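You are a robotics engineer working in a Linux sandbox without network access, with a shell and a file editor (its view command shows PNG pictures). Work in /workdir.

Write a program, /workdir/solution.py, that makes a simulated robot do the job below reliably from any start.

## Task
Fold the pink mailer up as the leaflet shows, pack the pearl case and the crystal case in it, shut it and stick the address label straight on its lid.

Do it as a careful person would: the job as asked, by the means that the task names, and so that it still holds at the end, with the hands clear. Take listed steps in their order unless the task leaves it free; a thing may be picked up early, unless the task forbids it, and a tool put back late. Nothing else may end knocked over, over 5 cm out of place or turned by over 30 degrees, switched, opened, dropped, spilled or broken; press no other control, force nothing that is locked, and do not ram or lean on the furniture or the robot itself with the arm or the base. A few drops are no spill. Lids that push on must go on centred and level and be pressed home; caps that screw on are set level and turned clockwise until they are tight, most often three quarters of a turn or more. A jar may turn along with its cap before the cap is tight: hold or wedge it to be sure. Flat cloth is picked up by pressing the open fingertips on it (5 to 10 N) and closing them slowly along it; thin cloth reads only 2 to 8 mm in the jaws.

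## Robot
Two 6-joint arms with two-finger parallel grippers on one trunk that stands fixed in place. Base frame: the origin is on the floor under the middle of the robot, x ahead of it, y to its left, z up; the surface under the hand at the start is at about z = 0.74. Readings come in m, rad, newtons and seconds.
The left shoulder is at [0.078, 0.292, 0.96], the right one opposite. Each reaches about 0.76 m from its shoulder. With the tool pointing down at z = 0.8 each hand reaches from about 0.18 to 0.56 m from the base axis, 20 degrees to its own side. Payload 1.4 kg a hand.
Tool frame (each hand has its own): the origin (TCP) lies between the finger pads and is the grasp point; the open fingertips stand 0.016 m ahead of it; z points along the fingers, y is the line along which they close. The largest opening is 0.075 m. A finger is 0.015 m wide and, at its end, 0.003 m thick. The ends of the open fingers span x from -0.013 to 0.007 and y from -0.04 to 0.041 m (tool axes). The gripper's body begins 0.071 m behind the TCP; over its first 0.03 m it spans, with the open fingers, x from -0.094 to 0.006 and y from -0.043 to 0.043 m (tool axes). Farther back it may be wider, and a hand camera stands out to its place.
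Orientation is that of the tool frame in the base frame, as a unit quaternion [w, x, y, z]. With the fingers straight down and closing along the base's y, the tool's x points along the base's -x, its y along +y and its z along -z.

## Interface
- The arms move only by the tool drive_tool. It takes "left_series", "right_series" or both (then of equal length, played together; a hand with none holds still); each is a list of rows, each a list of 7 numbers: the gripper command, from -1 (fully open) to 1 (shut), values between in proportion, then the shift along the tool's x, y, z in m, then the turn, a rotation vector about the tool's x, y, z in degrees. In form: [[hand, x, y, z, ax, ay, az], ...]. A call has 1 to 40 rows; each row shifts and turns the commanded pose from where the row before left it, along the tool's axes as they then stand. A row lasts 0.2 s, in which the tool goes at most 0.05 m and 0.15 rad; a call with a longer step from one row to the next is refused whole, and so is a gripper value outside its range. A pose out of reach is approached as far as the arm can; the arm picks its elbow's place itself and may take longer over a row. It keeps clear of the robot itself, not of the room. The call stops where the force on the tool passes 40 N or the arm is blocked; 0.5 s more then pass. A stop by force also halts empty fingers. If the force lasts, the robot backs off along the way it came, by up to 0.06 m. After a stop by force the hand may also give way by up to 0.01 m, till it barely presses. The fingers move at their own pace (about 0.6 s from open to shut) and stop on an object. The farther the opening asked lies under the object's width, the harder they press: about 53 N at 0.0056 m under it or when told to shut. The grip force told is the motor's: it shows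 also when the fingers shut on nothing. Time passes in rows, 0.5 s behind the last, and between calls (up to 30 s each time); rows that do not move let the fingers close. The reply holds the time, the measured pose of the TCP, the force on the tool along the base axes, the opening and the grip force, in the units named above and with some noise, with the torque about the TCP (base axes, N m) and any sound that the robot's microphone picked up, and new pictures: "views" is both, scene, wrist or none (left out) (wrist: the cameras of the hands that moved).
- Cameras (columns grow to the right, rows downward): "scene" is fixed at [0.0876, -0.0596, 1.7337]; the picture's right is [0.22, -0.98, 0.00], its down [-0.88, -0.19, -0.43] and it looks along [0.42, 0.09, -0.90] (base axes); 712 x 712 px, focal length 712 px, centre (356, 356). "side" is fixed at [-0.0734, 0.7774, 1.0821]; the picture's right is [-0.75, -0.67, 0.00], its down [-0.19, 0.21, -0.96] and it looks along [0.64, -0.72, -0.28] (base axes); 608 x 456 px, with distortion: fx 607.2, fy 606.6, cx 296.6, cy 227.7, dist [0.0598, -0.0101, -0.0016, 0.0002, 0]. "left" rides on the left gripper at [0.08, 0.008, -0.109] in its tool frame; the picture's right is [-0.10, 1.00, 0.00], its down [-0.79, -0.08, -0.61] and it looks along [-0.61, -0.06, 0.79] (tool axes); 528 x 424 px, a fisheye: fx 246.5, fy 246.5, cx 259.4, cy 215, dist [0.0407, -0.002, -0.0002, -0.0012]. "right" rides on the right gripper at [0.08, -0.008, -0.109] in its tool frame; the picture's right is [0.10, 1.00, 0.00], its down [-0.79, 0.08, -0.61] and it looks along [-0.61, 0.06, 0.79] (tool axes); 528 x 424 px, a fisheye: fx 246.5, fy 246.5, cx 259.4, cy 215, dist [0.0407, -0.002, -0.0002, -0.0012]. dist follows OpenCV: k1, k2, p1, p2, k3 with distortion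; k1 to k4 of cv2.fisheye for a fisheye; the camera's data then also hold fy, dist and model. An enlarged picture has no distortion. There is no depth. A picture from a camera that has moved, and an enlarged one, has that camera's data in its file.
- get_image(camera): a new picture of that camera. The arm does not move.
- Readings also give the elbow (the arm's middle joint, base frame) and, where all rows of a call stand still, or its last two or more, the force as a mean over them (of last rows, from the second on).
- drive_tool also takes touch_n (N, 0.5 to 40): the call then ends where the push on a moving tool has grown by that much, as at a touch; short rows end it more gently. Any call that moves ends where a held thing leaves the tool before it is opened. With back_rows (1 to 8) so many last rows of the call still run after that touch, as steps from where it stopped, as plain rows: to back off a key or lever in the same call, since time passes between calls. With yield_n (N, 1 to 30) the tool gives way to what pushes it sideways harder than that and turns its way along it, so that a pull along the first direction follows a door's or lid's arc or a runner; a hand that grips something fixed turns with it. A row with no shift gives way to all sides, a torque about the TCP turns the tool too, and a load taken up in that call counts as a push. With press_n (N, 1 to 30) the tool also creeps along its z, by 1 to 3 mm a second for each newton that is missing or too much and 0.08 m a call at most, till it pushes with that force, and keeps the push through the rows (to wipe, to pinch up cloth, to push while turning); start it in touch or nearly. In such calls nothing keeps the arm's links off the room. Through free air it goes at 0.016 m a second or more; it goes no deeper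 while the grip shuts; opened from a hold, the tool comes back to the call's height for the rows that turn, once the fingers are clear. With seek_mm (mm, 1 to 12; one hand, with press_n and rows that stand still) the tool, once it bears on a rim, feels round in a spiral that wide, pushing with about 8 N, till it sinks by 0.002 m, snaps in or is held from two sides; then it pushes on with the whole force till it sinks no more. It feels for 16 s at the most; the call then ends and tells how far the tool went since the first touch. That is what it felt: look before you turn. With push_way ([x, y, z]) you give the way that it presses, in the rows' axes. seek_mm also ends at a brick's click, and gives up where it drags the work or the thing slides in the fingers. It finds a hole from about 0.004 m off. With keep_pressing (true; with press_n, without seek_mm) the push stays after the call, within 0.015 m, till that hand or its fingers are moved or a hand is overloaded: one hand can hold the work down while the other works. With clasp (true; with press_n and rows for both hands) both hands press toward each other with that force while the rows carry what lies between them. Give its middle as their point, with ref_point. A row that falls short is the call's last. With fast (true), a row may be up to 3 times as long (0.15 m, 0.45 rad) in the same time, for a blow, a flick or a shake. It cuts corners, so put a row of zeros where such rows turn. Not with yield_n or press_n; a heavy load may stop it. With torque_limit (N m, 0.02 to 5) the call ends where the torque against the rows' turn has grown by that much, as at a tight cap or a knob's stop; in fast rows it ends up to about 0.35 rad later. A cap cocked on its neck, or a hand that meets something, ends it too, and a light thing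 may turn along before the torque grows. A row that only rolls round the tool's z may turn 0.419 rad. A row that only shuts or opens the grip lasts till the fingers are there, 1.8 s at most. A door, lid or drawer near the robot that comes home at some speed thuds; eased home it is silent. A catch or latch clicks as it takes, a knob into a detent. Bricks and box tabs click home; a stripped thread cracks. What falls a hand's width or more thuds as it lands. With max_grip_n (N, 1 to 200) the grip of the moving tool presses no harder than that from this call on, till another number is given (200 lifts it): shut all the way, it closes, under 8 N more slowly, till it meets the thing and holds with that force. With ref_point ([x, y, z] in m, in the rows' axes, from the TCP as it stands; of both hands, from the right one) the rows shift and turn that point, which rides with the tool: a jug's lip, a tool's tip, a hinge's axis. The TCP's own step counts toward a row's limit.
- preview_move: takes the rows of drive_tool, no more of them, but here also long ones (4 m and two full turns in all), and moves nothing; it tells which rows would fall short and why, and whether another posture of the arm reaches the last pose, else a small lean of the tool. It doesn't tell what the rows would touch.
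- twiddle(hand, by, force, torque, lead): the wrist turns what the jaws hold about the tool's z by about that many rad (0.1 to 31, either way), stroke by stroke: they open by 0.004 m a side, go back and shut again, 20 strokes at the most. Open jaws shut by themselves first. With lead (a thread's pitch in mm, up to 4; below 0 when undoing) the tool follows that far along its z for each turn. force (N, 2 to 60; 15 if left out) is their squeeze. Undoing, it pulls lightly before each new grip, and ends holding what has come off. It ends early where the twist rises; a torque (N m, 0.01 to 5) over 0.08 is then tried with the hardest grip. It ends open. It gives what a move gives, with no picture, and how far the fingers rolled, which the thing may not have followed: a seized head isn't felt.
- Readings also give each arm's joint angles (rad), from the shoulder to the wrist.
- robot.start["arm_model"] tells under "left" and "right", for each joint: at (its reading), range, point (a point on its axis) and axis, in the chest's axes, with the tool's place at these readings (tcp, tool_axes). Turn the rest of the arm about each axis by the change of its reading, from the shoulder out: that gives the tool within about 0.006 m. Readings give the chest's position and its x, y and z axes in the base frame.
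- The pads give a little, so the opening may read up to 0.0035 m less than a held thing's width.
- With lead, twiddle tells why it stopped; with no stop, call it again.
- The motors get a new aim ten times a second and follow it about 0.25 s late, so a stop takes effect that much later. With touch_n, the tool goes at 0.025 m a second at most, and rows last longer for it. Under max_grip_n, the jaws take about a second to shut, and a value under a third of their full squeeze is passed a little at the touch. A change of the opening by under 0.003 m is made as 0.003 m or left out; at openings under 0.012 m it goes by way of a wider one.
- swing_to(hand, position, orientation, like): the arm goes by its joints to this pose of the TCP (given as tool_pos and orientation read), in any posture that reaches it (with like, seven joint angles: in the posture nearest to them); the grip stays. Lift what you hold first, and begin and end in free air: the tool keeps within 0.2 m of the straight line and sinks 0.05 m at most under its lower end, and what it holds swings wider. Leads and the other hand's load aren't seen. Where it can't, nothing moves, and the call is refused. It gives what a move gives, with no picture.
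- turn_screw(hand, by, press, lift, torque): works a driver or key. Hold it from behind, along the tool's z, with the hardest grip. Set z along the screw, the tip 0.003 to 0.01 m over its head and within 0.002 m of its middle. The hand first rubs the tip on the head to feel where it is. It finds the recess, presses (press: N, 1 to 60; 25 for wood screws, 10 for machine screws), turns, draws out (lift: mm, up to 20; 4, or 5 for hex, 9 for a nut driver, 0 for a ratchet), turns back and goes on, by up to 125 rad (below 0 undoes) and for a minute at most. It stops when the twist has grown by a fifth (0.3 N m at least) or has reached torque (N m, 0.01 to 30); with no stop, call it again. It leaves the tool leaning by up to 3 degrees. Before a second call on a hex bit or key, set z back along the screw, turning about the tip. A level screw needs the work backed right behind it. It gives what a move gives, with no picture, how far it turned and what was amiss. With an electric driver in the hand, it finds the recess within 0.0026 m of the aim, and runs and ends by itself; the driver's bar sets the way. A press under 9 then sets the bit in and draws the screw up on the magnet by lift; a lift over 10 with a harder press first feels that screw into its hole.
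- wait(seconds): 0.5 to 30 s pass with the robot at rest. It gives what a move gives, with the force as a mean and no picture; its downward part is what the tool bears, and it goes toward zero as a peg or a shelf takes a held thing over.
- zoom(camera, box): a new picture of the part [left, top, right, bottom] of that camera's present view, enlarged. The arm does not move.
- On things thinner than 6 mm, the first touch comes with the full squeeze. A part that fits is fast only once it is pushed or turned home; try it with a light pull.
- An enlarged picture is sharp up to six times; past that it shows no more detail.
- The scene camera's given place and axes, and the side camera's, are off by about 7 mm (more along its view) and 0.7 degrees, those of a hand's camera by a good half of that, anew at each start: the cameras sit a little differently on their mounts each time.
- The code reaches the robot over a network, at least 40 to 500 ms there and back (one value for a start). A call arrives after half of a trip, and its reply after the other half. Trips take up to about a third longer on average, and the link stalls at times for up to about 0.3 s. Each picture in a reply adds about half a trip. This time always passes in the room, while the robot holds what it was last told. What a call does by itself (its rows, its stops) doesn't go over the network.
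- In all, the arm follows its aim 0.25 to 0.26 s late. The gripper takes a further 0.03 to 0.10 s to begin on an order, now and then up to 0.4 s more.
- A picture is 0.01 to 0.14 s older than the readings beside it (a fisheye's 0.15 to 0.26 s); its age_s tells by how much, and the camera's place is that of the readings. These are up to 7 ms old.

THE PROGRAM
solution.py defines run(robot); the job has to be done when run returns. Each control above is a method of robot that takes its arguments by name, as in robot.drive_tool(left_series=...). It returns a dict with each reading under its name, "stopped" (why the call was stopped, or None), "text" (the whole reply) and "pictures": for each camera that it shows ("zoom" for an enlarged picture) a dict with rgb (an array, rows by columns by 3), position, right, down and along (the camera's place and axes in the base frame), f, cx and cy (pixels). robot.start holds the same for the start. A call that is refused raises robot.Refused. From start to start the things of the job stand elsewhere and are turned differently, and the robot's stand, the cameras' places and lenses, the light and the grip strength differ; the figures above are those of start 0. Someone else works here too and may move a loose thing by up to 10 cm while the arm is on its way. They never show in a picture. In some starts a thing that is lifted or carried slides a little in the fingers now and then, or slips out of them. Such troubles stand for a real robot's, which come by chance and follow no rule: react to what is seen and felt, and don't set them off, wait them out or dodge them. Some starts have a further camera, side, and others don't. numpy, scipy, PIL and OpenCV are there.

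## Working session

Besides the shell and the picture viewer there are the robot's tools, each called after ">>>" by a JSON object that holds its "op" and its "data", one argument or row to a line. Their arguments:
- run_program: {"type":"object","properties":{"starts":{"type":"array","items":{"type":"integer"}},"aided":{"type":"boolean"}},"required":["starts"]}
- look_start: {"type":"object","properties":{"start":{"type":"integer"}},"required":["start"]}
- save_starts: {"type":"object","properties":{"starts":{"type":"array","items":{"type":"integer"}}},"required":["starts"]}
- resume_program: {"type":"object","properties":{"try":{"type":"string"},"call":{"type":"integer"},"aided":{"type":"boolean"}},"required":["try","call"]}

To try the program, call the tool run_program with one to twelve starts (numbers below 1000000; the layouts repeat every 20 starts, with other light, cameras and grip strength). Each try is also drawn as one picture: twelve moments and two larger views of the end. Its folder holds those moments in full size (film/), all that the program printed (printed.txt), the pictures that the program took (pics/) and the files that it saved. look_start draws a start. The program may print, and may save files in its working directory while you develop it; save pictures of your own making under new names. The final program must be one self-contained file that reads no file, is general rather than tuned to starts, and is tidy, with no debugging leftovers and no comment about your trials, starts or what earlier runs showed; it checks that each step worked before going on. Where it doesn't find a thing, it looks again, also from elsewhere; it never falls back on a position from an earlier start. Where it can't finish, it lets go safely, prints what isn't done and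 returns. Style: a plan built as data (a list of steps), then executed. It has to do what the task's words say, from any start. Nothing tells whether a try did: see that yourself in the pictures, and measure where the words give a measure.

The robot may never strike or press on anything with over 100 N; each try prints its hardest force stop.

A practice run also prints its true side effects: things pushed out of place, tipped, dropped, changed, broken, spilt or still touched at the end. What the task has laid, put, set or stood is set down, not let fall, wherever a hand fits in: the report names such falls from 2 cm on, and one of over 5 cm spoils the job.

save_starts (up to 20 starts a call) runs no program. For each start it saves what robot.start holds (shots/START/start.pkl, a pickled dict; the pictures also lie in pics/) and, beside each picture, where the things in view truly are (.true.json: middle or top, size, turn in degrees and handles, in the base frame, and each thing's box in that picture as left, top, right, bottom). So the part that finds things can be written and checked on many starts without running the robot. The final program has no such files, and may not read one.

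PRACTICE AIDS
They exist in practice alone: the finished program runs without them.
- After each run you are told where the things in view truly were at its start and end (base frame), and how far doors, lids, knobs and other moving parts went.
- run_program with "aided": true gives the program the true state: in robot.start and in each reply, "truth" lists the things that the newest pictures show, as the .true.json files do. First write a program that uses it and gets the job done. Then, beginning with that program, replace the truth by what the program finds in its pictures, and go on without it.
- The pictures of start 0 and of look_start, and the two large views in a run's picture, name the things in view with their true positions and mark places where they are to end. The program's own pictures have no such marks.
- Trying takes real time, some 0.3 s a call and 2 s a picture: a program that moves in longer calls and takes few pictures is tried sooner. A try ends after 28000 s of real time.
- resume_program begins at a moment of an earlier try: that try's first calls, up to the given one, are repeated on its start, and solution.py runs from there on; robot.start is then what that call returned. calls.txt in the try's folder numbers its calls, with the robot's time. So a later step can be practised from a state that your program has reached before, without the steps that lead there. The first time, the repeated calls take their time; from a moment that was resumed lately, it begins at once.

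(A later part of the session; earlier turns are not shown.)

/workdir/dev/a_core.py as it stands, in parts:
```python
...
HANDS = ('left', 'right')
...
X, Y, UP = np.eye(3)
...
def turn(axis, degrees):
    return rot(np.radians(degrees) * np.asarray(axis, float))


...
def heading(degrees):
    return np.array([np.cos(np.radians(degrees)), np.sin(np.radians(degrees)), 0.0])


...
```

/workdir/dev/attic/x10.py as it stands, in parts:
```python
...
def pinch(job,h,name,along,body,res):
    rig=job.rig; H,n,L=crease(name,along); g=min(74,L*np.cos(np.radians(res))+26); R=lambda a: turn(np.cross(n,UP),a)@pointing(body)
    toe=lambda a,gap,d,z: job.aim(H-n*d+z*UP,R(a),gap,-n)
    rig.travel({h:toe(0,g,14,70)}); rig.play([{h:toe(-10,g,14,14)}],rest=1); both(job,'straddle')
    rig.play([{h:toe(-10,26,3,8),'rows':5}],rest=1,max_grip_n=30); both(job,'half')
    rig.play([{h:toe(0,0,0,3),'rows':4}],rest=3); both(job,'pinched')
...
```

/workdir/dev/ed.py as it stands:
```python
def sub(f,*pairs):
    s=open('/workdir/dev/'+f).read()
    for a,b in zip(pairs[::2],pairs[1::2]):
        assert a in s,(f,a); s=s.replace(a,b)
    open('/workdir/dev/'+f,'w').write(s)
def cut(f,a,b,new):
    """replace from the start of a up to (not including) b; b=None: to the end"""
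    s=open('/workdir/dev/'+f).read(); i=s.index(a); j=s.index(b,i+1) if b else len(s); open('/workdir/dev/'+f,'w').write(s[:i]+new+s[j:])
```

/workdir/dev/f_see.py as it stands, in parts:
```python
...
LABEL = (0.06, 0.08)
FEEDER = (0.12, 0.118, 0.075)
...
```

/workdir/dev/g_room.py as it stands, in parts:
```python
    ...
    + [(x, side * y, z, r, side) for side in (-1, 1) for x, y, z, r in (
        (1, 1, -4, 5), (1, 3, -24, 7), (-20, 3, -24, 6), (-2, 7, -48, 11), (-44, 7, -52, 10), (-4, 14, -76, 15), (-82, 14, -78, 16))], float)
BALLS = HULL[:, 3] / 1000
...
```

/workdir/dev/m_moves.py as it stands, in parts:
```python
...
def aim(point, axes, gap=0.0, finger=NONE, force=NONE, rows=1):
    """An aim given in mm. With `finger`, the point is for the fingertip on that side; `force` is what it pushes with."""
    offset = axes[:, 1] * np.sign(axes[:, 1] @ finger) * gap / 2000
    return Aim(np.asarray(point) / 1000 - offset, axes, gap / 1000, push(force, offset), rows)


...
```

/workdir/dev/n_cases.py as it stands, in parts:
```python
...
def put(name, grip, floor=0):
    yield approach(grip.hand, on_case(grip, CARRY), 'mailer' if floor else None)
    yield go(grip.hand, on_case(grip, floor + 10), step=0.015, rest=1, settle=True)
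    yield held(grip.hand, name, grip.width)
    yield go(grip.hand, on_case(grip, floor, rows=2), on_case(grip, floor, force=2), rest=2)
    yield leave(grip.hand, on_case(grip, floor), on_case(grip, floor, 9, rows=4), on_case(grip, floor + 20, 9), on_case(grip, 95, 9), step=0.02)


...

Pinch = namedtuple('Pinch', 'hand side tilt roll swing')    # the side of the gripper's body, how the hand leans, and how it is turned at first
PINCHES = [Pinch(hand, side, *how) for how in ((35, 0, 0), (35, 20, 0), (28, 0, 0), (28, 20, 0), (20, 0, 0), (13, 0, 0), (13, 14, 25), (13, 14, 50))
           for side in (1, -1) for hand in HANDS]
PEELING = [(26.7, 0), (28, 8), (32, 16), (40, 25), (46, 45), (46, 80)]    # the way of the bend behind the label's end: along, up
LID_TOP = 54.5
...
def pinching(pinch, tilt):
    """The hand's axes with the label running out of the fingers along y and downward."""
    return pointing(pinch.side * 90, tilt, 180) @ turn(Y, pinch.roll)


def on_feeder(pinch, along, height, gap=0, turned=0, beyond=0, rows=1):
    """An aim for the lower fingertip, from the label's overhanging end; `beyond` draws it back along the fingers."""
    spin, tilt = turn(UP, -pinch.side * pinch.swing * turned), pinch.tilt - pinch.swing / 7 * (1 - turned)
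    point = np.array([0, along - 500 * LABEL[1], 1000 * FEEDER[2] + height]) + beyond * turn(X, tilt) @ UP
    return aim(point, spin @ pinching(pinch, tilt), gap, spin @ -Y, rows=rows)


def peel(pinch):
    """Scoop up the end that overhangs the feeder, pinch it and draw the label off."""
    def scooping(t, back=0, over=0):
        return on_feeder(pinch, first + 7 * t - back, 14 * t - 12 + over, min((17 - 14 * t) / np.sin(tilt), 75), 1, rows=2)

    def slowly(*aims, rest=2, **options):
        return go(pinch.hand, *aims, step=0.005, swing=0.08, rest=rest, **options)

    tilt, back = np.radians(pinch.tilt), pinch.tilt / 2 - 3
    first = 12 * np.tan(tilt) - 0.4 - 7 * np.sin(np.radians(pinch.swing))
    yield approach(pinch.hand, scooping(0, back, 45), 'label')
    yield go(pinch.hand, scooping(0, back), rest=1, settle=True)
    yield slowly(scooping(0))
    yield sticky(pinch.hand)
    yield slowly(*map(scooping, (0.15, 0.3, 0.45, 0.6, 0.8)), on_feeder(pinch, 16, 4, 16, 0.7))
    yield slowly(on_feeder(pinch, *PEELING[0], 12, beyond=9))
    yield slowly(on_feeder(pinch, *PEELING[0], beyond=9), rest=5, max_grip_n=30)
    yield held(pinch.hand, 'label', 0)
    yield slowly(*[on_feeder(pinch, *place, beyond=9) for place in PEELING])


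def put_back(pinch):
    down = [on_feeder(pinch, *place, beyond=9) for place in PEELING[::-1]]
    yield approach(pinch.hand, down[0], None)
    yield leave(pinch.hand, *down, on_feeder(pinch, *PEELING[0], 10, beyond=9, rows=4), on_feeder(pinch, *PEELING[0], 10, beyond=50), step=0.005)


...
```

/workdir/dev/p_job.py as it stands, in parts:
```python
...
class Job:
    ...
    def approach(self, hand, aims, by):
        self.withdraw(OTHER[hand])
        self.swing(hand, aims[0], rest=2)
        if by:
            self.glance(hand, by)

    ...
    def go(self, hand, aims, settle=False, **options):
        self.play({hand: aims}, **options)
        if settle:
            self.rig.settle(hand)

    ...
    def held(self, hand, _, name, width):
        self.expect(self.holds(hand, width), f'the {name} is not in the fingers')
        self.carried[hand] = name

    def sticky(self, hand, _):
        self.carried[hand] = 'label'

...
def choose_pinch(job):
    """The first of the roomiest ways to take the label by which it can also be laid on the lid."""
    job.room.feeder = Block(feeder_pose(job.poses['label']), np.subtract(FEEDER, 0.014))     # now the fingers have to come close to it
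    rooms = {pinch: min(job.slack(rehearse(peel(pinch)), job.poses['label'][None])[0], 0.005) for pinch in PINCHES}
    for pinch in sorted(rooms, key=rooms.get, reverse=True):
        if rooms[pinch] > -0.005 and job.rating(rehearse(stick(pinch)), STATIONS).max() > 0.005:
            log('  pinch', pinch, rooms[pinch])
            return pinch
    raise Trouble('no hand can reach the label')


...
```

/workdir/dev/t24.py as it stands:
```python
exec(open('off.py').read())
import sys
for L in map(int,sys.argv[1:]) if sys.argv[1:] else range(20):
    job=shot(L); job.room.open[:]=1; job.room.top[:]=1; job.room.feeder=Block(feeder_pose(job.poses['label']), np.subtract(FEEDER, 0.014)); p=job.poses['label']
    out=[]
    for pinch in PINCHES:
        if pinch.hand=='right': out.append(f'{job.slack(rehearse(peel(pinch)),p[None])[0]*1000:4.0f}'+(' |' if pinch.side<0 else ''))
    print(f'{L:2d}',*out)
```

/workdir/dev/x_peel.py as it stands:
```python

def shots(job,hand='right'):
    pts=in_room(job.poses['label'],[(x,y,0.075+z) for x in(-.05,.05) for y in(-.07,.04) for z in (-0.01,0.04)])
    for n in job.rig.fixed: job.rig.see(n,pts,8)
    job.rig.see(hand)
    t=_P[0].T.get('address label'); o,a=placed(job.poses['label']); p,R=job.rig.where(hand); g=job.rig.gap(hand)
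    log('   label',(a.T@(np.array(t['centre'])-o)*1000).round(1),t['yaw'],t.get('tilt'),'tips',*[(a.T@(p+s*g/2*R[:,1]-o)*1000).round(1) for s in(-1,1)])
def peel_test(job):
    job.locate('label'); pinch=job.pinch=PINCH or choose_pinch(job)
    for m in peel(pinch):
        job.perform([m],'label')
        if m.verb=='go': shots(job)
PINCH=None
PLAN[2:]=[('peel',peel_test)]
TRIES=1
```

>>> {"op": "resume_program", "data": {
  "try": "083_start24",
  "call": 71,
  "aided": true
}}

```text
start 24: the program ran to its end; ended at 96 s after 25 calls; force stops 0; side effects: none; picture: runs/097_start24/film.png
truly, at the start (base frame, m): pink mailer middle [0.337, 0.062, 0.741], turned -176.0 degrees; pearl case middle [0.447, 0.237, 0.748], turned -33.0 degrees; pink mailer inside top [0.338, 0.058, 0.742], turned -176.0 degrees; crystal case middle [0.293, 0.25, 0.748], turned -67.0 degrees; address label middle [0.241, -0.32, 0.815], turned -83.0 degrees; pink mailer right lid wing middle [0.247, -0.104, 0.741], turned to 0.0 degrees (shut 90.0, open 0.0); pink mailer right back ear middle [0.232, -0.024, 0.741], turned to 0.0 degrees (shut 90.0, open 0.0); pink mailer lid middle [0.349, -0.095, 0.741], turned to -0.0 degrees (shut 90.0, open 0.0); pink mailer back wall middle [0.343, -0.017, 0.741], turned to -0.0 degrees (shut 90.0, open 0.0); pink mailer right outer wall middle [0.218, 0.054, 0.741], turned to -0.0 degrees (shut 90.0, open 0.0); pink mailer tuck flap middle [0.354, -0.169, 0.741], turned to -0.0 degrees (shut 90.0, open 0.0); pink mailer right wall top middle [0.188, 0.051, 0.741], turned to 0.0 degrees (shut 90.0, open 0.0); pink mailer right inner wall middle [0.159, 0.049, 0.741], turned to 0.0 degrees (shut 90.0, open 0.0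); pink mailer front wall middle [0.332, 0.141, 0.741], turned to 0.0 degrees (shut 90.0, open 0.0); pink mailer left lid wing middle [0.451, -0.089, 0.741], turned to 0.0 degrees (shut 90.0, open 0.0); pink mailer left front ear middle [0.443, 0.148, 0.741], turned to -0.0 degrees (shut 90.0, open 0.0)
truly, at the end (base frame, m): pink mailer middle [0.337, 0.062, 0.741], turned -176.0 degrees; pearl case middle [0.447, 0.237, 0.748], turned -33.0 degrees; pink mailer inside top [0.338, 0.058, 0.742], turned -176.0 degrees; crystal case middle [0.293, 0.25, 0.748], turned -67.0 degrees; address label middle [0.241, -0.32, 0.815], turned -83.0 degrees; label feeder middle [0.284, -0.315, 0.777], turned -83.0 degrees; pink mailer tuck flap middle [0.354, -0.169, 0.741], turned to -0.0 degrees (shut 90.0, open 0.0); pink mailer front wall middle [0.332, 0.141, 0.741], turned to 0.0 degrees (shut 90.0, open 0.0); pink mailer left front ear middle [0.443, 0.148, 0.741], turned to -0.0 degrees (shut 90.0, open 0.0); pink mailer lid middle [0.349, -0.095, 0.741], turned to -0.0 degrees (shut 90.0, open 0.0); pink mailer right front ear middle [0.22, 0.132, 0.741], turned to -0.0 degrees (shut 90.0, open 0.0); pink mailer right lid wing middle [0.247, -0.104, 0.741], turned to 0.0 degrees (shut 90.0, open 0.0); pink mailer left lid wing middle [0.451, -0.089, 0.741], turned to 0.0 degrees (shut 90.0, open 0.0); pink mailer left outer wall middle [0.457, 0.071, 0.741], turned to -0.0 degrees (shut 90.0, open 0.0); pink mailer left wall top middle [0.487, 0.073, 0.741], turned to 0.0 degrees (shut 90.0, open 0.0); pink mailer back wall middle [0.343, -0.017, 0.741], turned to -0.0 degrees (shut 90.0, open 0.0)
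truly, parts that move: pink mailer right lid wing turns from 90 (shut) to 0 (open) degrees: 0 at the start, 0 to 0 on the way, 0 at the end; pink mailer right back ear turns from 90 (shut) to 0 (open) degrees: 0 at the start, 0 to 0 on the way, 0 at the end; pink mailer lid turns from 90 (shut) to 0 (open) degrees: -0 at the start, -0 to -0 on the way, -0 at the end; pink mailer back wall turns from 90 (shut) to 0 (open) degrees: -0 at the start, -0 to -0 on the way, -0 at the end; pink mailer right outer wall turns from 90 (shut) to 0 (open) degrees: -0 at the start, -0 to -0 on the way, -0 at the end; pink mailer tuck flap turns from 90 (shut) to 0 (open) degrees: -0 at the start, -0 to -0 on the way, -0 at the end; pink mailer right wall top turns from 90 (shut) to 0 (open) degrees: 0 at the start, 0 to 0 on the way, 0 at the end; pink mailer right inner wall turns from 90 (shut) to 0 (open) degrees: 0 at the start, 0 to 0 on the way, 0 at the end
```

```bash
cd /workdir/dev; W=300 ./lg 097 | tail -n +4 | paste - - | cut -c1-200
```

```text
[77]    true -17@[-82.  14. -78.] read -20@[-82.  14. -78.]	[77] (1, 7, 0, 0) -25 every row is in reach
[78]    true -22@[-82.  14. -78.] read -20@[-82.  14. -78.]	[78] (1, 10, 0, 0) -27 [('6', 'the arm would meet the', '0.007')]
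[79]    true -25@[-82.  14. -78.] read -21@[-82.  14. -78.]	[79] (1, 13, 0, 0) -30 [('3', 'the arm would meet the', '0.004')]
[80]    true -27@[-82.  14. -78.] read -22@[-82.  14. -78.]	[80] (1, 16, 0, 0) -32 [('3', 'the arm would meet the', '0.016')]
[81]    true -29@[-82.  14. -78.] read -23@[ -4.  14. -76.]	[81] (1, 20, 0, 0) -34 [('3', 'the arm would meet the', '0.027')]
[82]    true -4@[ -4.  14. -76.] read -7@[ -4.  14. -76.]	[82] (1, 7, -15, 0) -12 every row is in reach
[83]    true -9@[ -4.  14. -76.] read -12@[ -4.  14. -76.]	[83] (1, 10, -15, 0) -17 every row is in reach
[84]    true -13@[ -4.  14. -76.] read -16@[ -4.  14. -76.]	[84] (1, 13, -15, 0) -21 [('6', 'the arm would meet the', '0.012')]
[85]    true -17@[ -4.  14. -76.] read -21@[ -4.  14. -76.]	[85] (1, 16, -15, 0) -26 [('3', 'the arm would meet the', '0.013')]
[86]    true -23@[ -4.  14. -76.] read -25@[ -4.  14. -76.]	[86] (1, 20, -15, 0) -30 [('2', 'the arm would meet the', '0.006')]
[87]    true -6@[ -4. -14. -76.] read -10@[ -4. -14. -76.]	[87] (-1, 7, 0, 0) -15 every row is in reach
[88]    true -10@[ -4. -14. -76.] read -15@[ -4. -14. -76.]	[88] (-1, 10, 0, 0) -20 [('6', 'the arm would meet the', '0.006')]
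[89]    true -15@[ -4. -14. -76.] read -20@[ -4. -14. -76.]	[89] (-1, 13, 0, 0) -25 [('5', 'the arm would meet the', '0.008')]
[90]    true -19@[ -4. -14. -76.] read -24@[ -4. -14. -76.]	[90] (-1, 16, 0, 0) -29 [('3', 'the arm would meet the', '0.018')]
[91]    true -25@[ -4. -14. -76.] read -26@[ -4. -14. -76.]	[91] (-1, 20, 0, 0) -31 [('3', 'the arm would meet the', '0.032')]
[92]    true -8@[ -4. -14. -76.] read -10@[ -4. -14. -76.]	[92] (-1, 7, -15, 0) -15 every row is in reach
[93]    true -12@[ -4. -14. -76.] read -15@[ -4. -14. -76.]	[93] (-1, 10, -15, 0) -20 [('6', 'the arm would meet the', '0.005')]
[94]    true -17@[ -4. -14. -76.] read -19@[ -4. -14. -76.]	[94] (-1, 13, -15, 0) -24 [('5', 'the arm would meet the', '0.007')]
[95]    true -21@[ -4. -14. -76.] read -23@[ -4. -14. -76.]	[95] (-1, 16, -15, 0) -28 [('3', 'the arm would meet the', '0.014')]
[96]    true -27@[ -4. -14. -76.] read -25@[ -4. -14. -76.]	[96] (-1, 20, -15, 0) -32 [('3', 'the arm would meet the', '0.027')]
[96] END OK	
```

```bash
cd /workdir/dev; python3 - <<'E'
import sys; sys.path.insert(0,'/workdir/dev')
from ed import *
cut('n_cases.py',"Pinch = namedtuple","PEELING =","""Pinch = namedtuple('Pinch', 'hand side tilt roll')      # the side of the gripper's body, and how the hand leans
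PINCHES = [Pinch(hand, side, *how) for how in ((35, 0), (35, 20), (28, 0), (28, 20), (20, 0), (13, 0), (9, 0), (9, -15))
           for side in (1, -1) for hand in HANDS]
STRIP = 26.7    # the length of the label's end that bends up, mm
""")
cut('n_cases.py',"def on_feeder(","def put_back(pinch):",'''def on_feeder(pinch, along, height, gap=0, behind=9, rows=1):
    """An aim for the lower fingertip, so far behind a point that is given from the label's overhanging end."""
    point = np.array([0, along - 500 * LABEL[1], 1000 * FEEDER[2] + height]) + behind * turn(X, pinch.tilt) @ UP
    return aim(point, pinching(pinch, pinch.tilt), gap, -Y, rows=rows)


def peel(pinch):
    """Scoop up the end that overhangs the feeder, pinch it and draw the label off."""
    def scooping(angle, ahead, over=0):
        along, height = STRIP * (X - heading(angle))[:2] * [1, -1]
        return on_feeder(pinch, along + ahead, height + over, gap, -under, 2)

    def slowly(*aims, rest=2, **options):
        return go(pinch.hand, *aims, step=0.005, rest=rest, **options)

    slope, back = np.radians(pinch.tilt), 3 - pinch.tilt / 2
    gap = min(17 / np.sin(slope), 75)
    under = min(gap * np.sin(slope) - 2.5, 12) / np.cos(slope)
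    yield approach(pinch.hand, scooping(0, back - 2, 45), 'label')
    yield go(pinch.hand, scooping(0, back - 2), rest=1, settle=True)
    yield slowly(scooping(0, 0))
    yield sticky(pinch.hand)
    yield slowly(scooping(4, 2), *[scooping(angle, 3) for angle in range(10, 51, 10)])
    yield slowly(on_feeder(pinch, *PEELING[0], gap))
    yield slowly(on_feeder(pinch, *PEELING[0], 14, rows=4), on_feeder(pinch, *PEELING[0]), rest=5, max_grip_n=30)
    yield held(pinch.hand, 'label', 0)
    yield slowly(*[on_feeder(pinch, *place) for place in PEELING])


''')
sub('n_cases.py',"PEELING = [(26.7, 0),","PEELING = [(STRIP, 0),",", beyond=9)",")",", beyond=9, rows=4)",", rows=4)","10, beyond=50)","10, 50)")
E
sed -i "s/^PINCH=.*/PINCH=Pinch('right',1,9,-15)/" x_peel.py; ./bld -r 083_start24 2 x_peel.py; sed -n '/^def put_back/,/^def stick/p' n_cases.py
```

```text
resume: try 083_start24 call 71
built 158818
def put_back(pinch):
    down = [on_feeder(pinch, *place) for place in PEELING[::-1]]
    yield approach(pinch.hand, down[0], None)
    yield leave(pinch.hand, *down, on_feeder(pinch, *PEELING[0], 10, rows=4), on_feeder(pinch, *PEELING[0], 10, 50), step=0.005)


def stick(pinch):
```

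>>> {"op": "resume_program", "data": {
  "try": "083_start24",
  "call": 71,
  "aided": true
}}

```text
start 24: the program ran to its end; ended at 125 s after 35 calls; force stops 0; side effects: parcel label is still touched; picture: runs/098_start24/film.png
truly, at the start (base frame, m): pink mailer middle [0.337, 0.062, 0.741], turned -176.0 degrees; pearl case middle [0.447, 0.237, 0.748], turned -33.0 degrees; pink mailer inside top [0.338, 0.058, 0.742], turned -176.0 degrees; crystal case middle [0.293, 0.25, 0.748], turned -67.0 degrees; address label middle [0.241, -0.32, 0.815], turned -83.0 degrees; pink mailer right lid wing middle [0.247, -0.104, 0.741], turned to 0.0 degrees (shut 90.0, open 0.0); pink mailer right back ear middle [0.232, -0.024, 0.741], turned to 0.0 degrees (shut 90.0, open 0.0); pink mailer lid middle [0.349, -0.095, 0.741], turned to -0.0 degrees (shut 90.0, open 0.0); pink mailer back wall middle [0.343, -0.017, 0.741], turned to -0.0 degrees (shut 90.0, open 0.0); pink mailer right outer wall middle [0.218, 0.054, 0.741], turned to -0.0 degrees (shut 90.0, open 0.0); pink mailer tuck flap middle [0.354, -0.169, 0.741], turned to -0.0 degrees (shut 90.0, open 0.0); pink mailer right wall top middle [0.188, 0.051, 0.741], turned to 0.0 degrees (shut 90.0, open 0.0); pink mailer right inner wall middle [0.159, 0.049, 0.741], turned to 0.0 degrees (shut 90.0, open 0.0); pink mailer front wall middle [0.332, 0.141, 0.741], turned to 0.0 degrees (shut 90.0, open 0.0); pink mailer left lid wing middle [0.451, -0.089, 0.741], turned to 0.0 degrees (shut 90.0, open 0.0); pink mailer left front ear middle [0.443, 0.148, 0.741], turned to -0.0 degrees (shut 90.0, open 0.0)
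truly, at the end (base frame, m): pink mailer middle [0.337, 0.062, 0.741], turned -176.0 degrees; pearl case middle [0.447, 0.237, 0.748], turned -33.0 degrees; pink mailer inside top [0.338, 0.058, 0.742], turned -176.0 degrees; crystal case middle [0.293, 0.25, 0.748], turned -67.0 degrees; address label middle [0.248, -0.319, 0.891], turned -84.0 degrees; label feeder middle [0.284, -0.315, 0.777], turned -83.0 degrees; pink mailer tuck flap middle [0.354, -0.169, 0.741], turned to -0.0 degrees (shut 90.0, open 0.0); pink mailer front wall middle [0.332, 0.141, 0.741], turned to 0.0 degrees (shut 90.0, open 0.0); pink mailer right lid wing middle [0.247, -0.104, 0.741], turned to 0.0 degrees (shut 90.0, open 0.0); pink mailer right front ear middle [0.22, 0.132, 0.741], turned to -0.0 degrees (shut 90.0, open 0.0); pink mailer left front ear middle [0.443, 0.148, 0.741], turned to -0.0 degrees (shut 90.0, open 0.0); pink mailer lid middle [0.349, -0.095, 0.741], turned to -0.0 degrees (shut 90.0, open 0.0); pink mailer right outer wall middle [0.218, 0.054, 0.741], turned to -0.0 degrees (shut 90.0, open 0.0); pink mailer left outer wall middle [0.457, 0.071, 0.741], turned to -0.0 degrees (shut 90.0, open 0.0); pink mailer right back ear middle [0.232, -0.024, 0.741], turned to 0.0 degrees (shut 90.0, open 0.0); pink mailer right wall top middle [0.188, 0.051, 0.741], turned to 0.0 degrees (shut 90.0, open 0.0)
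truly, parts that move: pink mailer right lid wing turns from 90 (shut) to 0 (open) degrees: 0 at the start, 0 to 0 on the way, 0 at the end; pink mailer right back ear turns from 90 (shut) to 0 (open) degrees: 0 at the start, 0 to 0 on the way, 0 at the end; pink mailer lid turns from 90 (shut) to 0 (open) degrees: -0 at the start, -0 to -0 on the way, -0 at the end; pink mailer back wall turns from 90 (shut) to 0 (open) degrees: -0 at the start, -0 to -0 on the way, -0 at the end; pink mailer right outer wall turns from 90 (shut) to 0 (open) degrees: -0 at the start, -0 to -0 on the way, -0 at the end; pink mailer tuck flap turns from 90 (shut) to 0 (open) degrees: -0 at the start, -0 to -0 on the way, -0 at the end; pink mailer right wall top turns from 90 (shut) to 0 (open) degrees: 0 at the start, 0 to 0 on the way, 0 at the end; pink mailer right inner wall turns from 90 (shut) to 0 (open) degrees: 0 at the start, 0 to 0 on the way, 0 at the end
```

```bash
cd /workdir/dev; W=220 ./lg 098 | head -40; P=$(ls /workdir/runs/098_start24/pics | grep right.png | tail -6 | cut -d_ -f1 | tr '\n' ' '); echo $P; Q=$(for p in $P; do echo $((10#$p-2)); done); ./mont 098 6 265 $Q $P
```

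```text
/workdir/runs/098_start24
[71] === step 2 peel cpu 0
[76]   at label n4 e-1,3,-1.3 q0.83
[79]   gR 5.6,0.3,0.0 q0.70
[83]     . r R 128,370,72 e -0,-0,0 F 0.3,0.6,-0.3 g75  | box 0,-1,1 -0 t0 
[86]    label [ 3.4  0.4 75. ] -83.0 0 tips [ 0.  32.3 77.5] [ -0.4 -41.6  66. ]
[87]     . r R 126,370,72 e 1,-0,0 F 1.4,-0.2,-0.5 g75  | box 0,-1,1 -0 t0 
[90]    label [ 3.4  0.4 75. ] -83.0 0 tips [-0.1 34.1 77.8] [ -0.5 -39.8  66.4]
[91]     . r R 112,370,93 e -1,1,1 F 1.8,-0.3,0.7 g75  | box 0,-1,1 -0 t0 
[94]    label [ 3.1  7.4 87. ] -83.0 0 tips [ 0.5 48.5 98.7] [  0.6 -25.3  86.9]
[95]     . r R 101,370,91 e 0,0,1 F 0.7,-0.8,-0.6 g75  | box 0,-1,1 -0 t0 
[98]    label [ 2.7 13.5 89. ] -83.0 0 tips [ 0.2 59.1 96.5] [  0.3 -14.8  85. ]
[99]     . r R 136,371,86 e -2,0,2 F -0.9,1.2,0.3 g0  | box 0,-1,1 -0 t0 
[102]    label [ 2.7 13.5 93. ] -83.0 19 tips [  0.5 -12.5  85.7] [  0.5 -12.9  85.7]
[103]     . r R 118,370,165 e -1,1,1 F -0.4,-0.3,-1.3 g0  | box 0,-1,1 -0 t0 
[106]    label [  3.1   7.4 151. ] -84.0 82 tips [  0.5   5.3 164.6] [  0.5   5.1 164.5]
[106] END OK
100 105 109 114 118 123
/workdir/runs/098_start24 12
```

View /workdir/view/m.png

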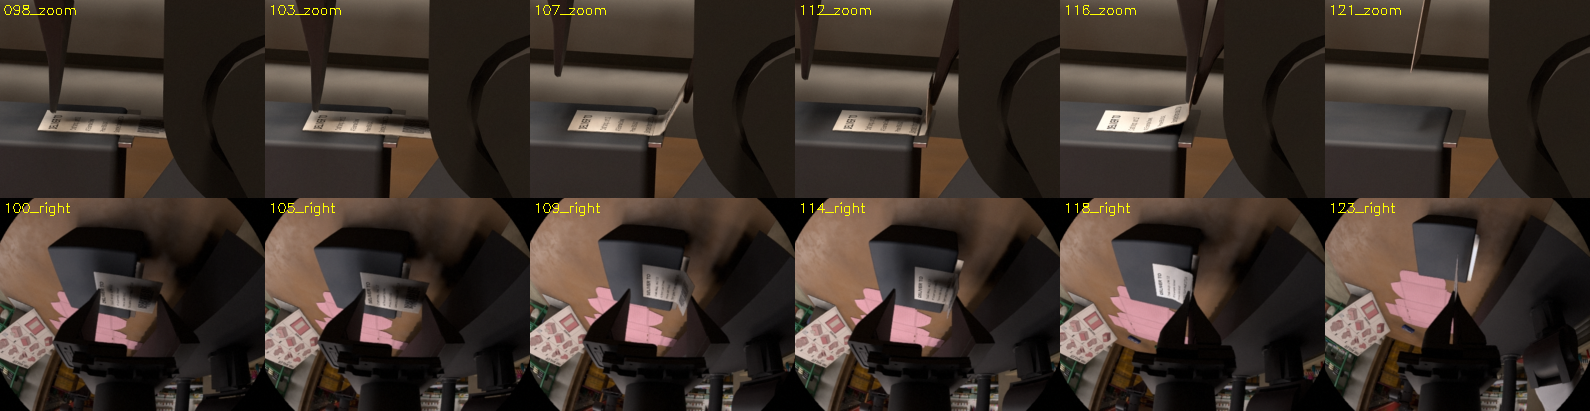

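```bash
cd /workdir/dev; python3 - <<'E'
import sys; sys.path.insert(0,'/workdir/dev')
from ed import *
sub('n_cases.py',"""    yield slowly(on_feeder(pinch, *PEELING[0], gap))
    yield slowly(on_feeder(pinch, *PEELING[0], 14, rows=4), on_feeder(pinch, *PEELING[0]), rest=5, max_grip_n=30)
""","""    yield slowly(*[on_feeder(pinch, *PEELING[0], narrower) for narrower in np.arange(gap, 7, -4)])
    yield slowly(on_feeder(pinch, *PEELING[0]), rest=5, max_grip_n=30)
""")
sub('g_room.py',"(-4, 14, -76, 15), (-82, 14, -78, 16)","(-4, 8, -76, 14), (-82, 8, -78, 15)")
sub('p_job.py',"rooms[pinch] > -0.005","rooms[pinch] > -0.012")
E
python3 t24.py 2 4 10; sed -i "s/^PINCH=.*/PINCH=None/" x_peel.py; ./bld -r 083_start24 2 x_peel.py
```

```text
 2  -33  -33 |  -39  -33 |  -23  -23 |  -30  -20 |  -13  -10 |    5    8 |   11   11 |    4    9 |
 4  -70  -43 |  -61  -42 |  -45  -36 |  -52  -38 |  -31  -26 |  -27  -15 |  -21   -9 |   -7  -11 |
10 -156   -8 |  -48   13 | -122    2 |  -23   13 |  -86   13 |  -63   13 |  -53   11 | -106   10 |
resume: try 083_start24 call 71
built 158801
```

>>> {"op": "resume_program", "data": {
  "try": "083_start24",
  "call": 71,
  "aided": true
}}

```text
start 24: the program ran to its end; ended at 127 s after 33 calls; force stops 0; side effects: none; picture: runs/099_start24/film.png
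truly, at the start (base frame, m): pink mailer middle [0.337, 0.062, 0.741], turned -176.0 degrees; pearl case middle [0.447, 0.237, 0.748], turned -33.0 degrees; pink mailer inside top [0.338, 0.058, 0.742], turned -176.0 degrees; crystal case middle [0.293, 0.25, 0.748], turned -67.0 degrees; address label middle [0.241, -0.32, 0.815], turned -83.0 degrees; pink mailer right lid wing middle [0.247, -0.104, 0.741], turned to 0.0 degrees (shut 90.0, open 0.0); pink mailer right back ear middle [0.232, -0.024, 0.741], turned to 0.0 degrees (shut 90.0, open 0.0); pink mailer lid middle [0.349, -0.095, 0.741], turned to -0.0 degrees (shut 90.0, open 0.0); pink mailer back wall middle [0.343, -0.017, 0.741], turned to -0.0 degrees (shut 90.0, open 0.0); pink mailer right outer wall middle [0.218, 0.054, 0.741], turned to -0.0 degrees (shut 90.0, open 0.0); pink mailer tuck flap middle [0.354, -0.169, 0.741], turned to -0.0 degrees (shut 90.0, open 0.0); pink mailer right wall top middle [0.188, 0.051, 0.741], turned to 0.0 degrees (shut 90.0, open 0.0); pink mailer right inner wall middle [0.159, 0.049, 0.741], turned to 0.0 degrees (shut 90.0, open 0.0); pink mailer front wall middle [0.332, 0.141, 0.741], turned to 0.0 degrees (shut 90.0, open 0.0); pink mailer left lid wing middle [0.451, -0.089, 0.741], turned to 0.0 degrees (shut 90.0, open 0.0); pink mailer left front ear middle [0.443, 0.148, 0.741], turned to -0.0 degrees (shut 90.0, open 0.0)
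truly, at the end (base frame, m): pink mailer middle [0.337, 0.062, 0.741], turned -176.0 degrees; pearl case middle [0.447, 0.237, 0.748], turned -33.0 degrees; pink mailer inside top [0.338, 0.058, 0.742], turned -176.0 degrees; crystal case middle [0.293, 0.25, 0.748], turned -67.0 degrees; address label middle [0.269, -0.316, 0.816], turned -85.0 degrees; label feeder middle [0.284, -0.315, 0.777], turned -83.0 degrees; pink mailer tuck flap middle [0.354, -0.169, 0.741], turned to -0.0 degrees (shut 90.0, open 0.0); pink mailer front wall middle [0.332, 0.141, 0.741], turned to 0.0 degrees (shut 90.0, open 0.0); pink mailer right lid wing middle [0.247, -0.104, 0.741], turned to 0.0 degrees (shut 90.0, open 0.0); pink mailer right front ear middle [0.22, 0.132, 0.741], turned to -0.0 degrees (shut 90.0, open 0.0); pink mailer left front ear middle [0.443, 0.148, 0.741], turned to -0.0 degrees (shut 90.0, open 0.0); pink mailer lid middle [0.349, -0.095, 0.741], turned to -0.0 degrees (shut 90.0, open 0.0); pink mailer right outer wall middle [0.218, 0.054, 0.741], turned to -0.0 degrees (shut 90.0, open 0.0); pink mailer left outer wall middle [0.457, 0.071, 0.741], turned to -0.0 degrees (shut 90.0, open 0.0); pink mailer right back ear middle [0.232, -0.024, 0.741], turned to 0.0 degrees (shut 90.0, open 0.0); pink mailer right wall top middle [0.188, 0.051, 0.741], turned to 0.0 degrees (shut 90.0, open 0.0)
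truly, parts that move: pink mailer right lid wing turns from 90 (shut) to 0 (open) degrees: 0 at the start, 0 to 0 on the way, 0 at the end; pink mailer right back ear turns from 90 (shut) to 0 (open) degrees: 0 at the start, 0 to 0 on the way, 0 at the end; pink mailer lid turns from 90 (shut) to 0 (open) degrees: -0 at the start, -0 to -0 on the way, -0 at the end; pink mailer back wall turns from 90 (shut) to 0 (open) degrees: -0 at the start, -0 to -0 on the way, -0 at the end; pink mailer right outer wall turns from 90 (shut) to 0 (open) degrees: -0 at the start, -0 to -0 on the way, -0 at the end; pink mailer tuck flap turns from 90 (shut) to 0 (open) degrees: -0 at the start, -0 to -0 on the way, -0 at the end; pink mailer right wall top turns from 90 (shut) to 0 (open) degrees: 0 at the start, 0 to 0 on the way, 0 at the end; pink mailer right inner wall turns from 90 (shut) to 0 (open) degrees: 0 at the start, 0 to 0 on the way, 0 at the end
```

```bash
cd /workdir/dev; W=220 ./lg 099 | head -40;  ./bld -r 083_start30 21
```

```text
/workdir/runs/099_start24
[71] === step 2 peel cpu 0
[76]   at label n4 e-1,3,-1.3 q0.82
[76]   pinch Pinch(hand='right', side=1, tilt=9, roll=-15) -0.011734690126488544
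[79]   gR 6.0,0.1,0.0 q0.71
[81]     . r R 128,370,72 e 0,-0,0 F 1.1,0.2,-0.3 g75  | box 0,-1,1 -0 t0 
[84]    label [ 3.4  0.4 75. ] -83.0 0 tips [-0.3 31.8 77.6] [ -0.3 -42.1  65.7]
[85]     . r R 126,370,71 e 1,-1,-0 F 1.2,0.0,0.5 g75  | box 0,-1,1 -0 t0 
[88]    label [ 3.4  0.4 75. ] -83.0 0 tips [-0.6 34.4 77. ] [ -0.6 -39.5  65.6]
[89]     . r R 112,370,93 e -1,0,1 F 0.4,0.8,-0.3 g75  | box 0,-1,1 -0 t0 
[92]    label [ 3.1  7.4 87. ] -83.0 0 tips [ 0.3 48.6 98.6] [  0.4 -25.2  86.9]
[93]     . r R 131,370,85 e -2,0,0 F -0.6,-1.4,-0.3 g11  | box 0,-1,1 -0 t0 
[96]    label [ 2.2 28.6 76. ] -85.0 1 tips [ 0.1 -2.  86. ] [  0.1 -13.   84.3]
[97]     . r R 136,370,85 e -2,-0,1 F -0.7,-0.9,0.8 g0  | box 0,-1,1 -0 t0 
[100]    label [ 2.2 28.6 76. ] -85.0 1 tips [  0.  -12.5  84.7] [  0.  -12.5  84.7]
[101]     . r R 117,369,164 e -2,-1,0 F -0.1,0.0,0.3 g0  | box 0,-1,1 -0 t0 
[104]    label [ 2.2 28.6 76. ] -85.0 1 tips [ -0.6   6.6 164.1] [ -0.6   6.6 164.1]
[104] END OK
resume: try 083_start30 call 885
built 157790
```

```bash
cd /workdir/dev; ls; wc -l [a-s]_*.py; cat n_cases.py
```

```text
a_core.py
aims.pkl
ap
attic
b_rig.py
beam.pkl
bld
c_flat.py
clr.py
d_cal.py
dry
dryall
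e_card.py
ed.py
exp1.py
f_see.py
fl.py
g_room.py
lg
lk.py
lk2.py
looks.py
m_moves.py
mont
n_cases.py
off.py
p_job.py
seg
sm
snap
snaps
t1.py
t10.py
t11.py
t12.py
t13.py
t14.py
t15.py
t16.py
t17.py
t18.py
t19.py
t2.py
t20.py
t21.py
t22.py
t23.py
t24.py
t25.py
t26.py
t27.py
t28.py
t3.py
t4.py
t5.py
t6.py
t7.py
t8.py
t9.py
t_bm.py
t_fd.py
t_tr.py
t_v.py
x_cal2.py
x_exp.py
x_f1.py
x_flip.py
x_lk2.py
x_lk3.py
x_lk4.py
x_lock.py
x_peel.py
x_prev.py
x_truth.py
y_dev.py
   260 a_core.py
   189 b_rig.py
   123 c_flat.py
   129 d_cal.py
    66 e_card.py
   404 f_see.py
    76 g_room.py
   420 m_moves.py
   122 n_cases.py
   623 p_job.py
  2412 total


# ---------------------------------------------------------------- the cases

Grip = namedtuple('Grip', 'hand body lean width')
PACKING_LEAN = 35
CARRY = 85      # height at which a case passes over the tray's walls, mm


def grips(name, leans, across_length=False):
    """Ways to hold a case by two sides, with the hand leaning along them."""
    length, width, _ = np.array(CASES[name]) * 1000
    bodies = {0: width, 180: width} | ({90: length, -90: length} if across_length and length < 60 else {})
    return [Grip(hand, body, lean, size) for lean in leans for hand in HANDS for body, size in bodies.items()]


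def on_case(grip, height, opened=None, force=0, rows=1):
    gap = 0 if opened is None else min(grip.width + opened, 75)
    return aim((0, 0, 5 + height), stance(grip.body, grip.lean, grip.body + 180), gap, force=-force * UP, rows=rows)


def take(name, grip, floor=0):
    yield approach(grip.hand, on_case(grip, floor + 70, 22), name)
    yield go(grip.hand, on_case(grip, floor + 18, 22), rest=1, settle=True)
    yield go(grip.hand, on_case(grip, floor, 22), rest=2)
    yield go(grip.hand, on_case(grip, floor), rest=3, max_grip_n=45)
    yield held(grip.hand, name, grip.width)
    yield go(grip.hand, on_case(grip, floor + 20), on_case(grip, CARRY), step=0.02)


def put(name, grip, floor=0):
    yield approach(grip.hand, on_case(grip, CARRY), 'mailer' if floor else None)
    yield go(grip.hand, on_case(grip, floor + 10), step=0.015, rest=1, settle=True)
    yield held(grip.hand, name, grip.width)
    yield go(grip.hand, on_case(grip, floor, rows=2), on_case(grip, floor, force=2), rest=2)
    yield leave(grip.hand, on_case(grip, floor), on_case(grip, floor, 9, rows=4), on_case(grip, floor + 20, 9), on_case(grip, 95, 9), step=0.02)


# ---------------------------------------------------------------- the label

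Pinch = namedtuple('Pinch', 'hand side tilt roll')      # the side of the gripper's body, and how the hand leans
PINCHES = [Pinch(hand, side, *how) for how in ((35, 0), (35, 20), (28, 0), (28, 20), (20, 0), (13, 0), (9, 0), (9, -15))
           for side in (1, -1) for hand in HANDS]
STRIP = 26.7    # the length of the label's end that bends up, mm
PEELING = [(STRIP, 0), (28, 8), (32, 16), (40, 25), (46, 45), (46, 80)]    # the way of the bend behind the label's end: along, up
LID_TOP = 54.5
LABEL_AT = (20, 2.5)    # where the leaflet shows the label's middle on the lid, mm


def pinching(pinch, tilt):
    """The hand's axes with the label running out of the fingers along y and downward."""
    return pointing(pinch.side * 90, tilt, 180) @ turn(Y, pinch.roll)


def on_feeder(pinch, along, height, gap=0, behind=9, rows=1):
    """An aim for the lower fingertip, so far behind a point that is given from the label's overhanging end."""
    point = np.array([0, along - 500 * LABEL[1], 1000 * FEEDER[2] + height]) + behind * turn(X, pinch.tilt) @ UP
    return aim(point, pinching(pinch, pinch.tilt), gap, -Y, rows=rows)


def peel(pinch):
    """Scoop up the end that overhangs the feeder, pinch it and draw the label off."""
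    def scooping(angle, ahead, over=0):
        along, height = STRIP * (X - heading(angle))[:2] * [1, -1]
        return on_feeder(pinch, along + ahead, height + over, gap, -under, 2)

    def slowly(*aims, rest=2, **options):
        return go(pinch.hand, *aims, step=0.005, rest=rest, **options)

    slope, back = np.radians(pinch.tilt), 3 - pinch.tilt / 2
    gap = min(17 / np.sin(slope), 75)
    under = min(gap * np.sin(slope) - 2.5, 12) / np.cos(slope)
    yield approach(pinch.hand, scooping(0, back - 2, 45), 'label')
    yield go(pinch.hand, scooping(0, back - 2), rest=1, settle=True)
    yield slowly(scooping(0, 0))
    yield sticky(pinch.hand)
    yield slowly(scooping(4, 2), *[scooping(angle, 3) for angle in range(10, 51, 10)])
    yield slowly(*[on_feeder(pinch, *PEELING[0], narrower) for narrower in np.arange(gap, 7, -4)])
    yield slowly(on_feeder(pinch, *PEELING[0]), rest=5, max_grip_n=30)
    yield held(pinch.hand, 'label', 0)
    yield slowly(*[on_feeder(pinch, *place) for place in PEELING])


def put_back(pinch):
    down = [on_feeder(pinch, *place) for place in PEELING[::-1]]
    yield approach(pinch.hand, down[0], None)
    yield leave(pinch.hand, *down, on_feeder(pinch, *PEELING[0], 10, rows=4), on_feeder(pinch, *PEELING[0], 10, 50), step=0.005)


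def stick(pinch):
    """Lay the label down from its far end on, hold it there with the other hand and slip the fingers out."""
    hand, helper, reach = pinch.hand, OTHER[pinch.hand], 56

    def at(angle, gap=0, back=0, height=0, rows=1):
        end = np.array([LABEL_AT[0], LABEL_AT[1] + 33, LID_TOP])
        return aim(end + turn(X, -angle) @ (-reach * Y) - back * Y + height * UP, pinching(pinch, 50), gap, -Y, rows=rows)

    def pin(height, force=0, rows=1):
        axes = pointing(SIDE[helper] * 90, 30, -SIDE[helper] * 90)
        return aim((LABEL_AT[0], LABEL_AT[1] + 14, LID_TOP + height), axes, force=-force * UP, rows=rows)

    yield approach(hand, at(43, height=45))
    yield go(hand, at(43, height=8), rest=1, settle=True)
    yield go(hand, at(40), step=0.005, rest=2)
    yield go(hand, *[at(a) for a in np.linspace(40, 5, 8)], step=0.005, rest=2)
    yield approach(helper, pin(60))
    yield go(helper, pin(6), rest=1)
    yield go(helper, pin(0), pin(0, 5), step=0.005, rest=2)
    yield go(hand, at(5, 10, rows=3), at(5, 10, 12, 1), at(5, 10, 30, 1), step=0.005, rest=1)
    yield leave(hand, at(5, 10, 45, 10), at(5, 10, 45, 60), step=0.01)
    yield leave(helper, pin(0), pin(60))


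def smooth(hand, middle):
    """Press the label on all along."""
    def at(along, height, force=0, rows=1):
        return aim((middle[0], middle[1] + along, LID_TOP + height), pointing(0), 36, force=-force * UP, rows=rows)

    yield approach(hand, at(30, 60))
    for along in (30, 15, 0, -15, -30):
        yield go(hand, at(along, 8), at(along, 0), at(along, 0, 6, 2), Aim(rows=2), at(along, 0), at(along, 8), step=0.01)
    yield leave(hand, at(-30, 60))
```

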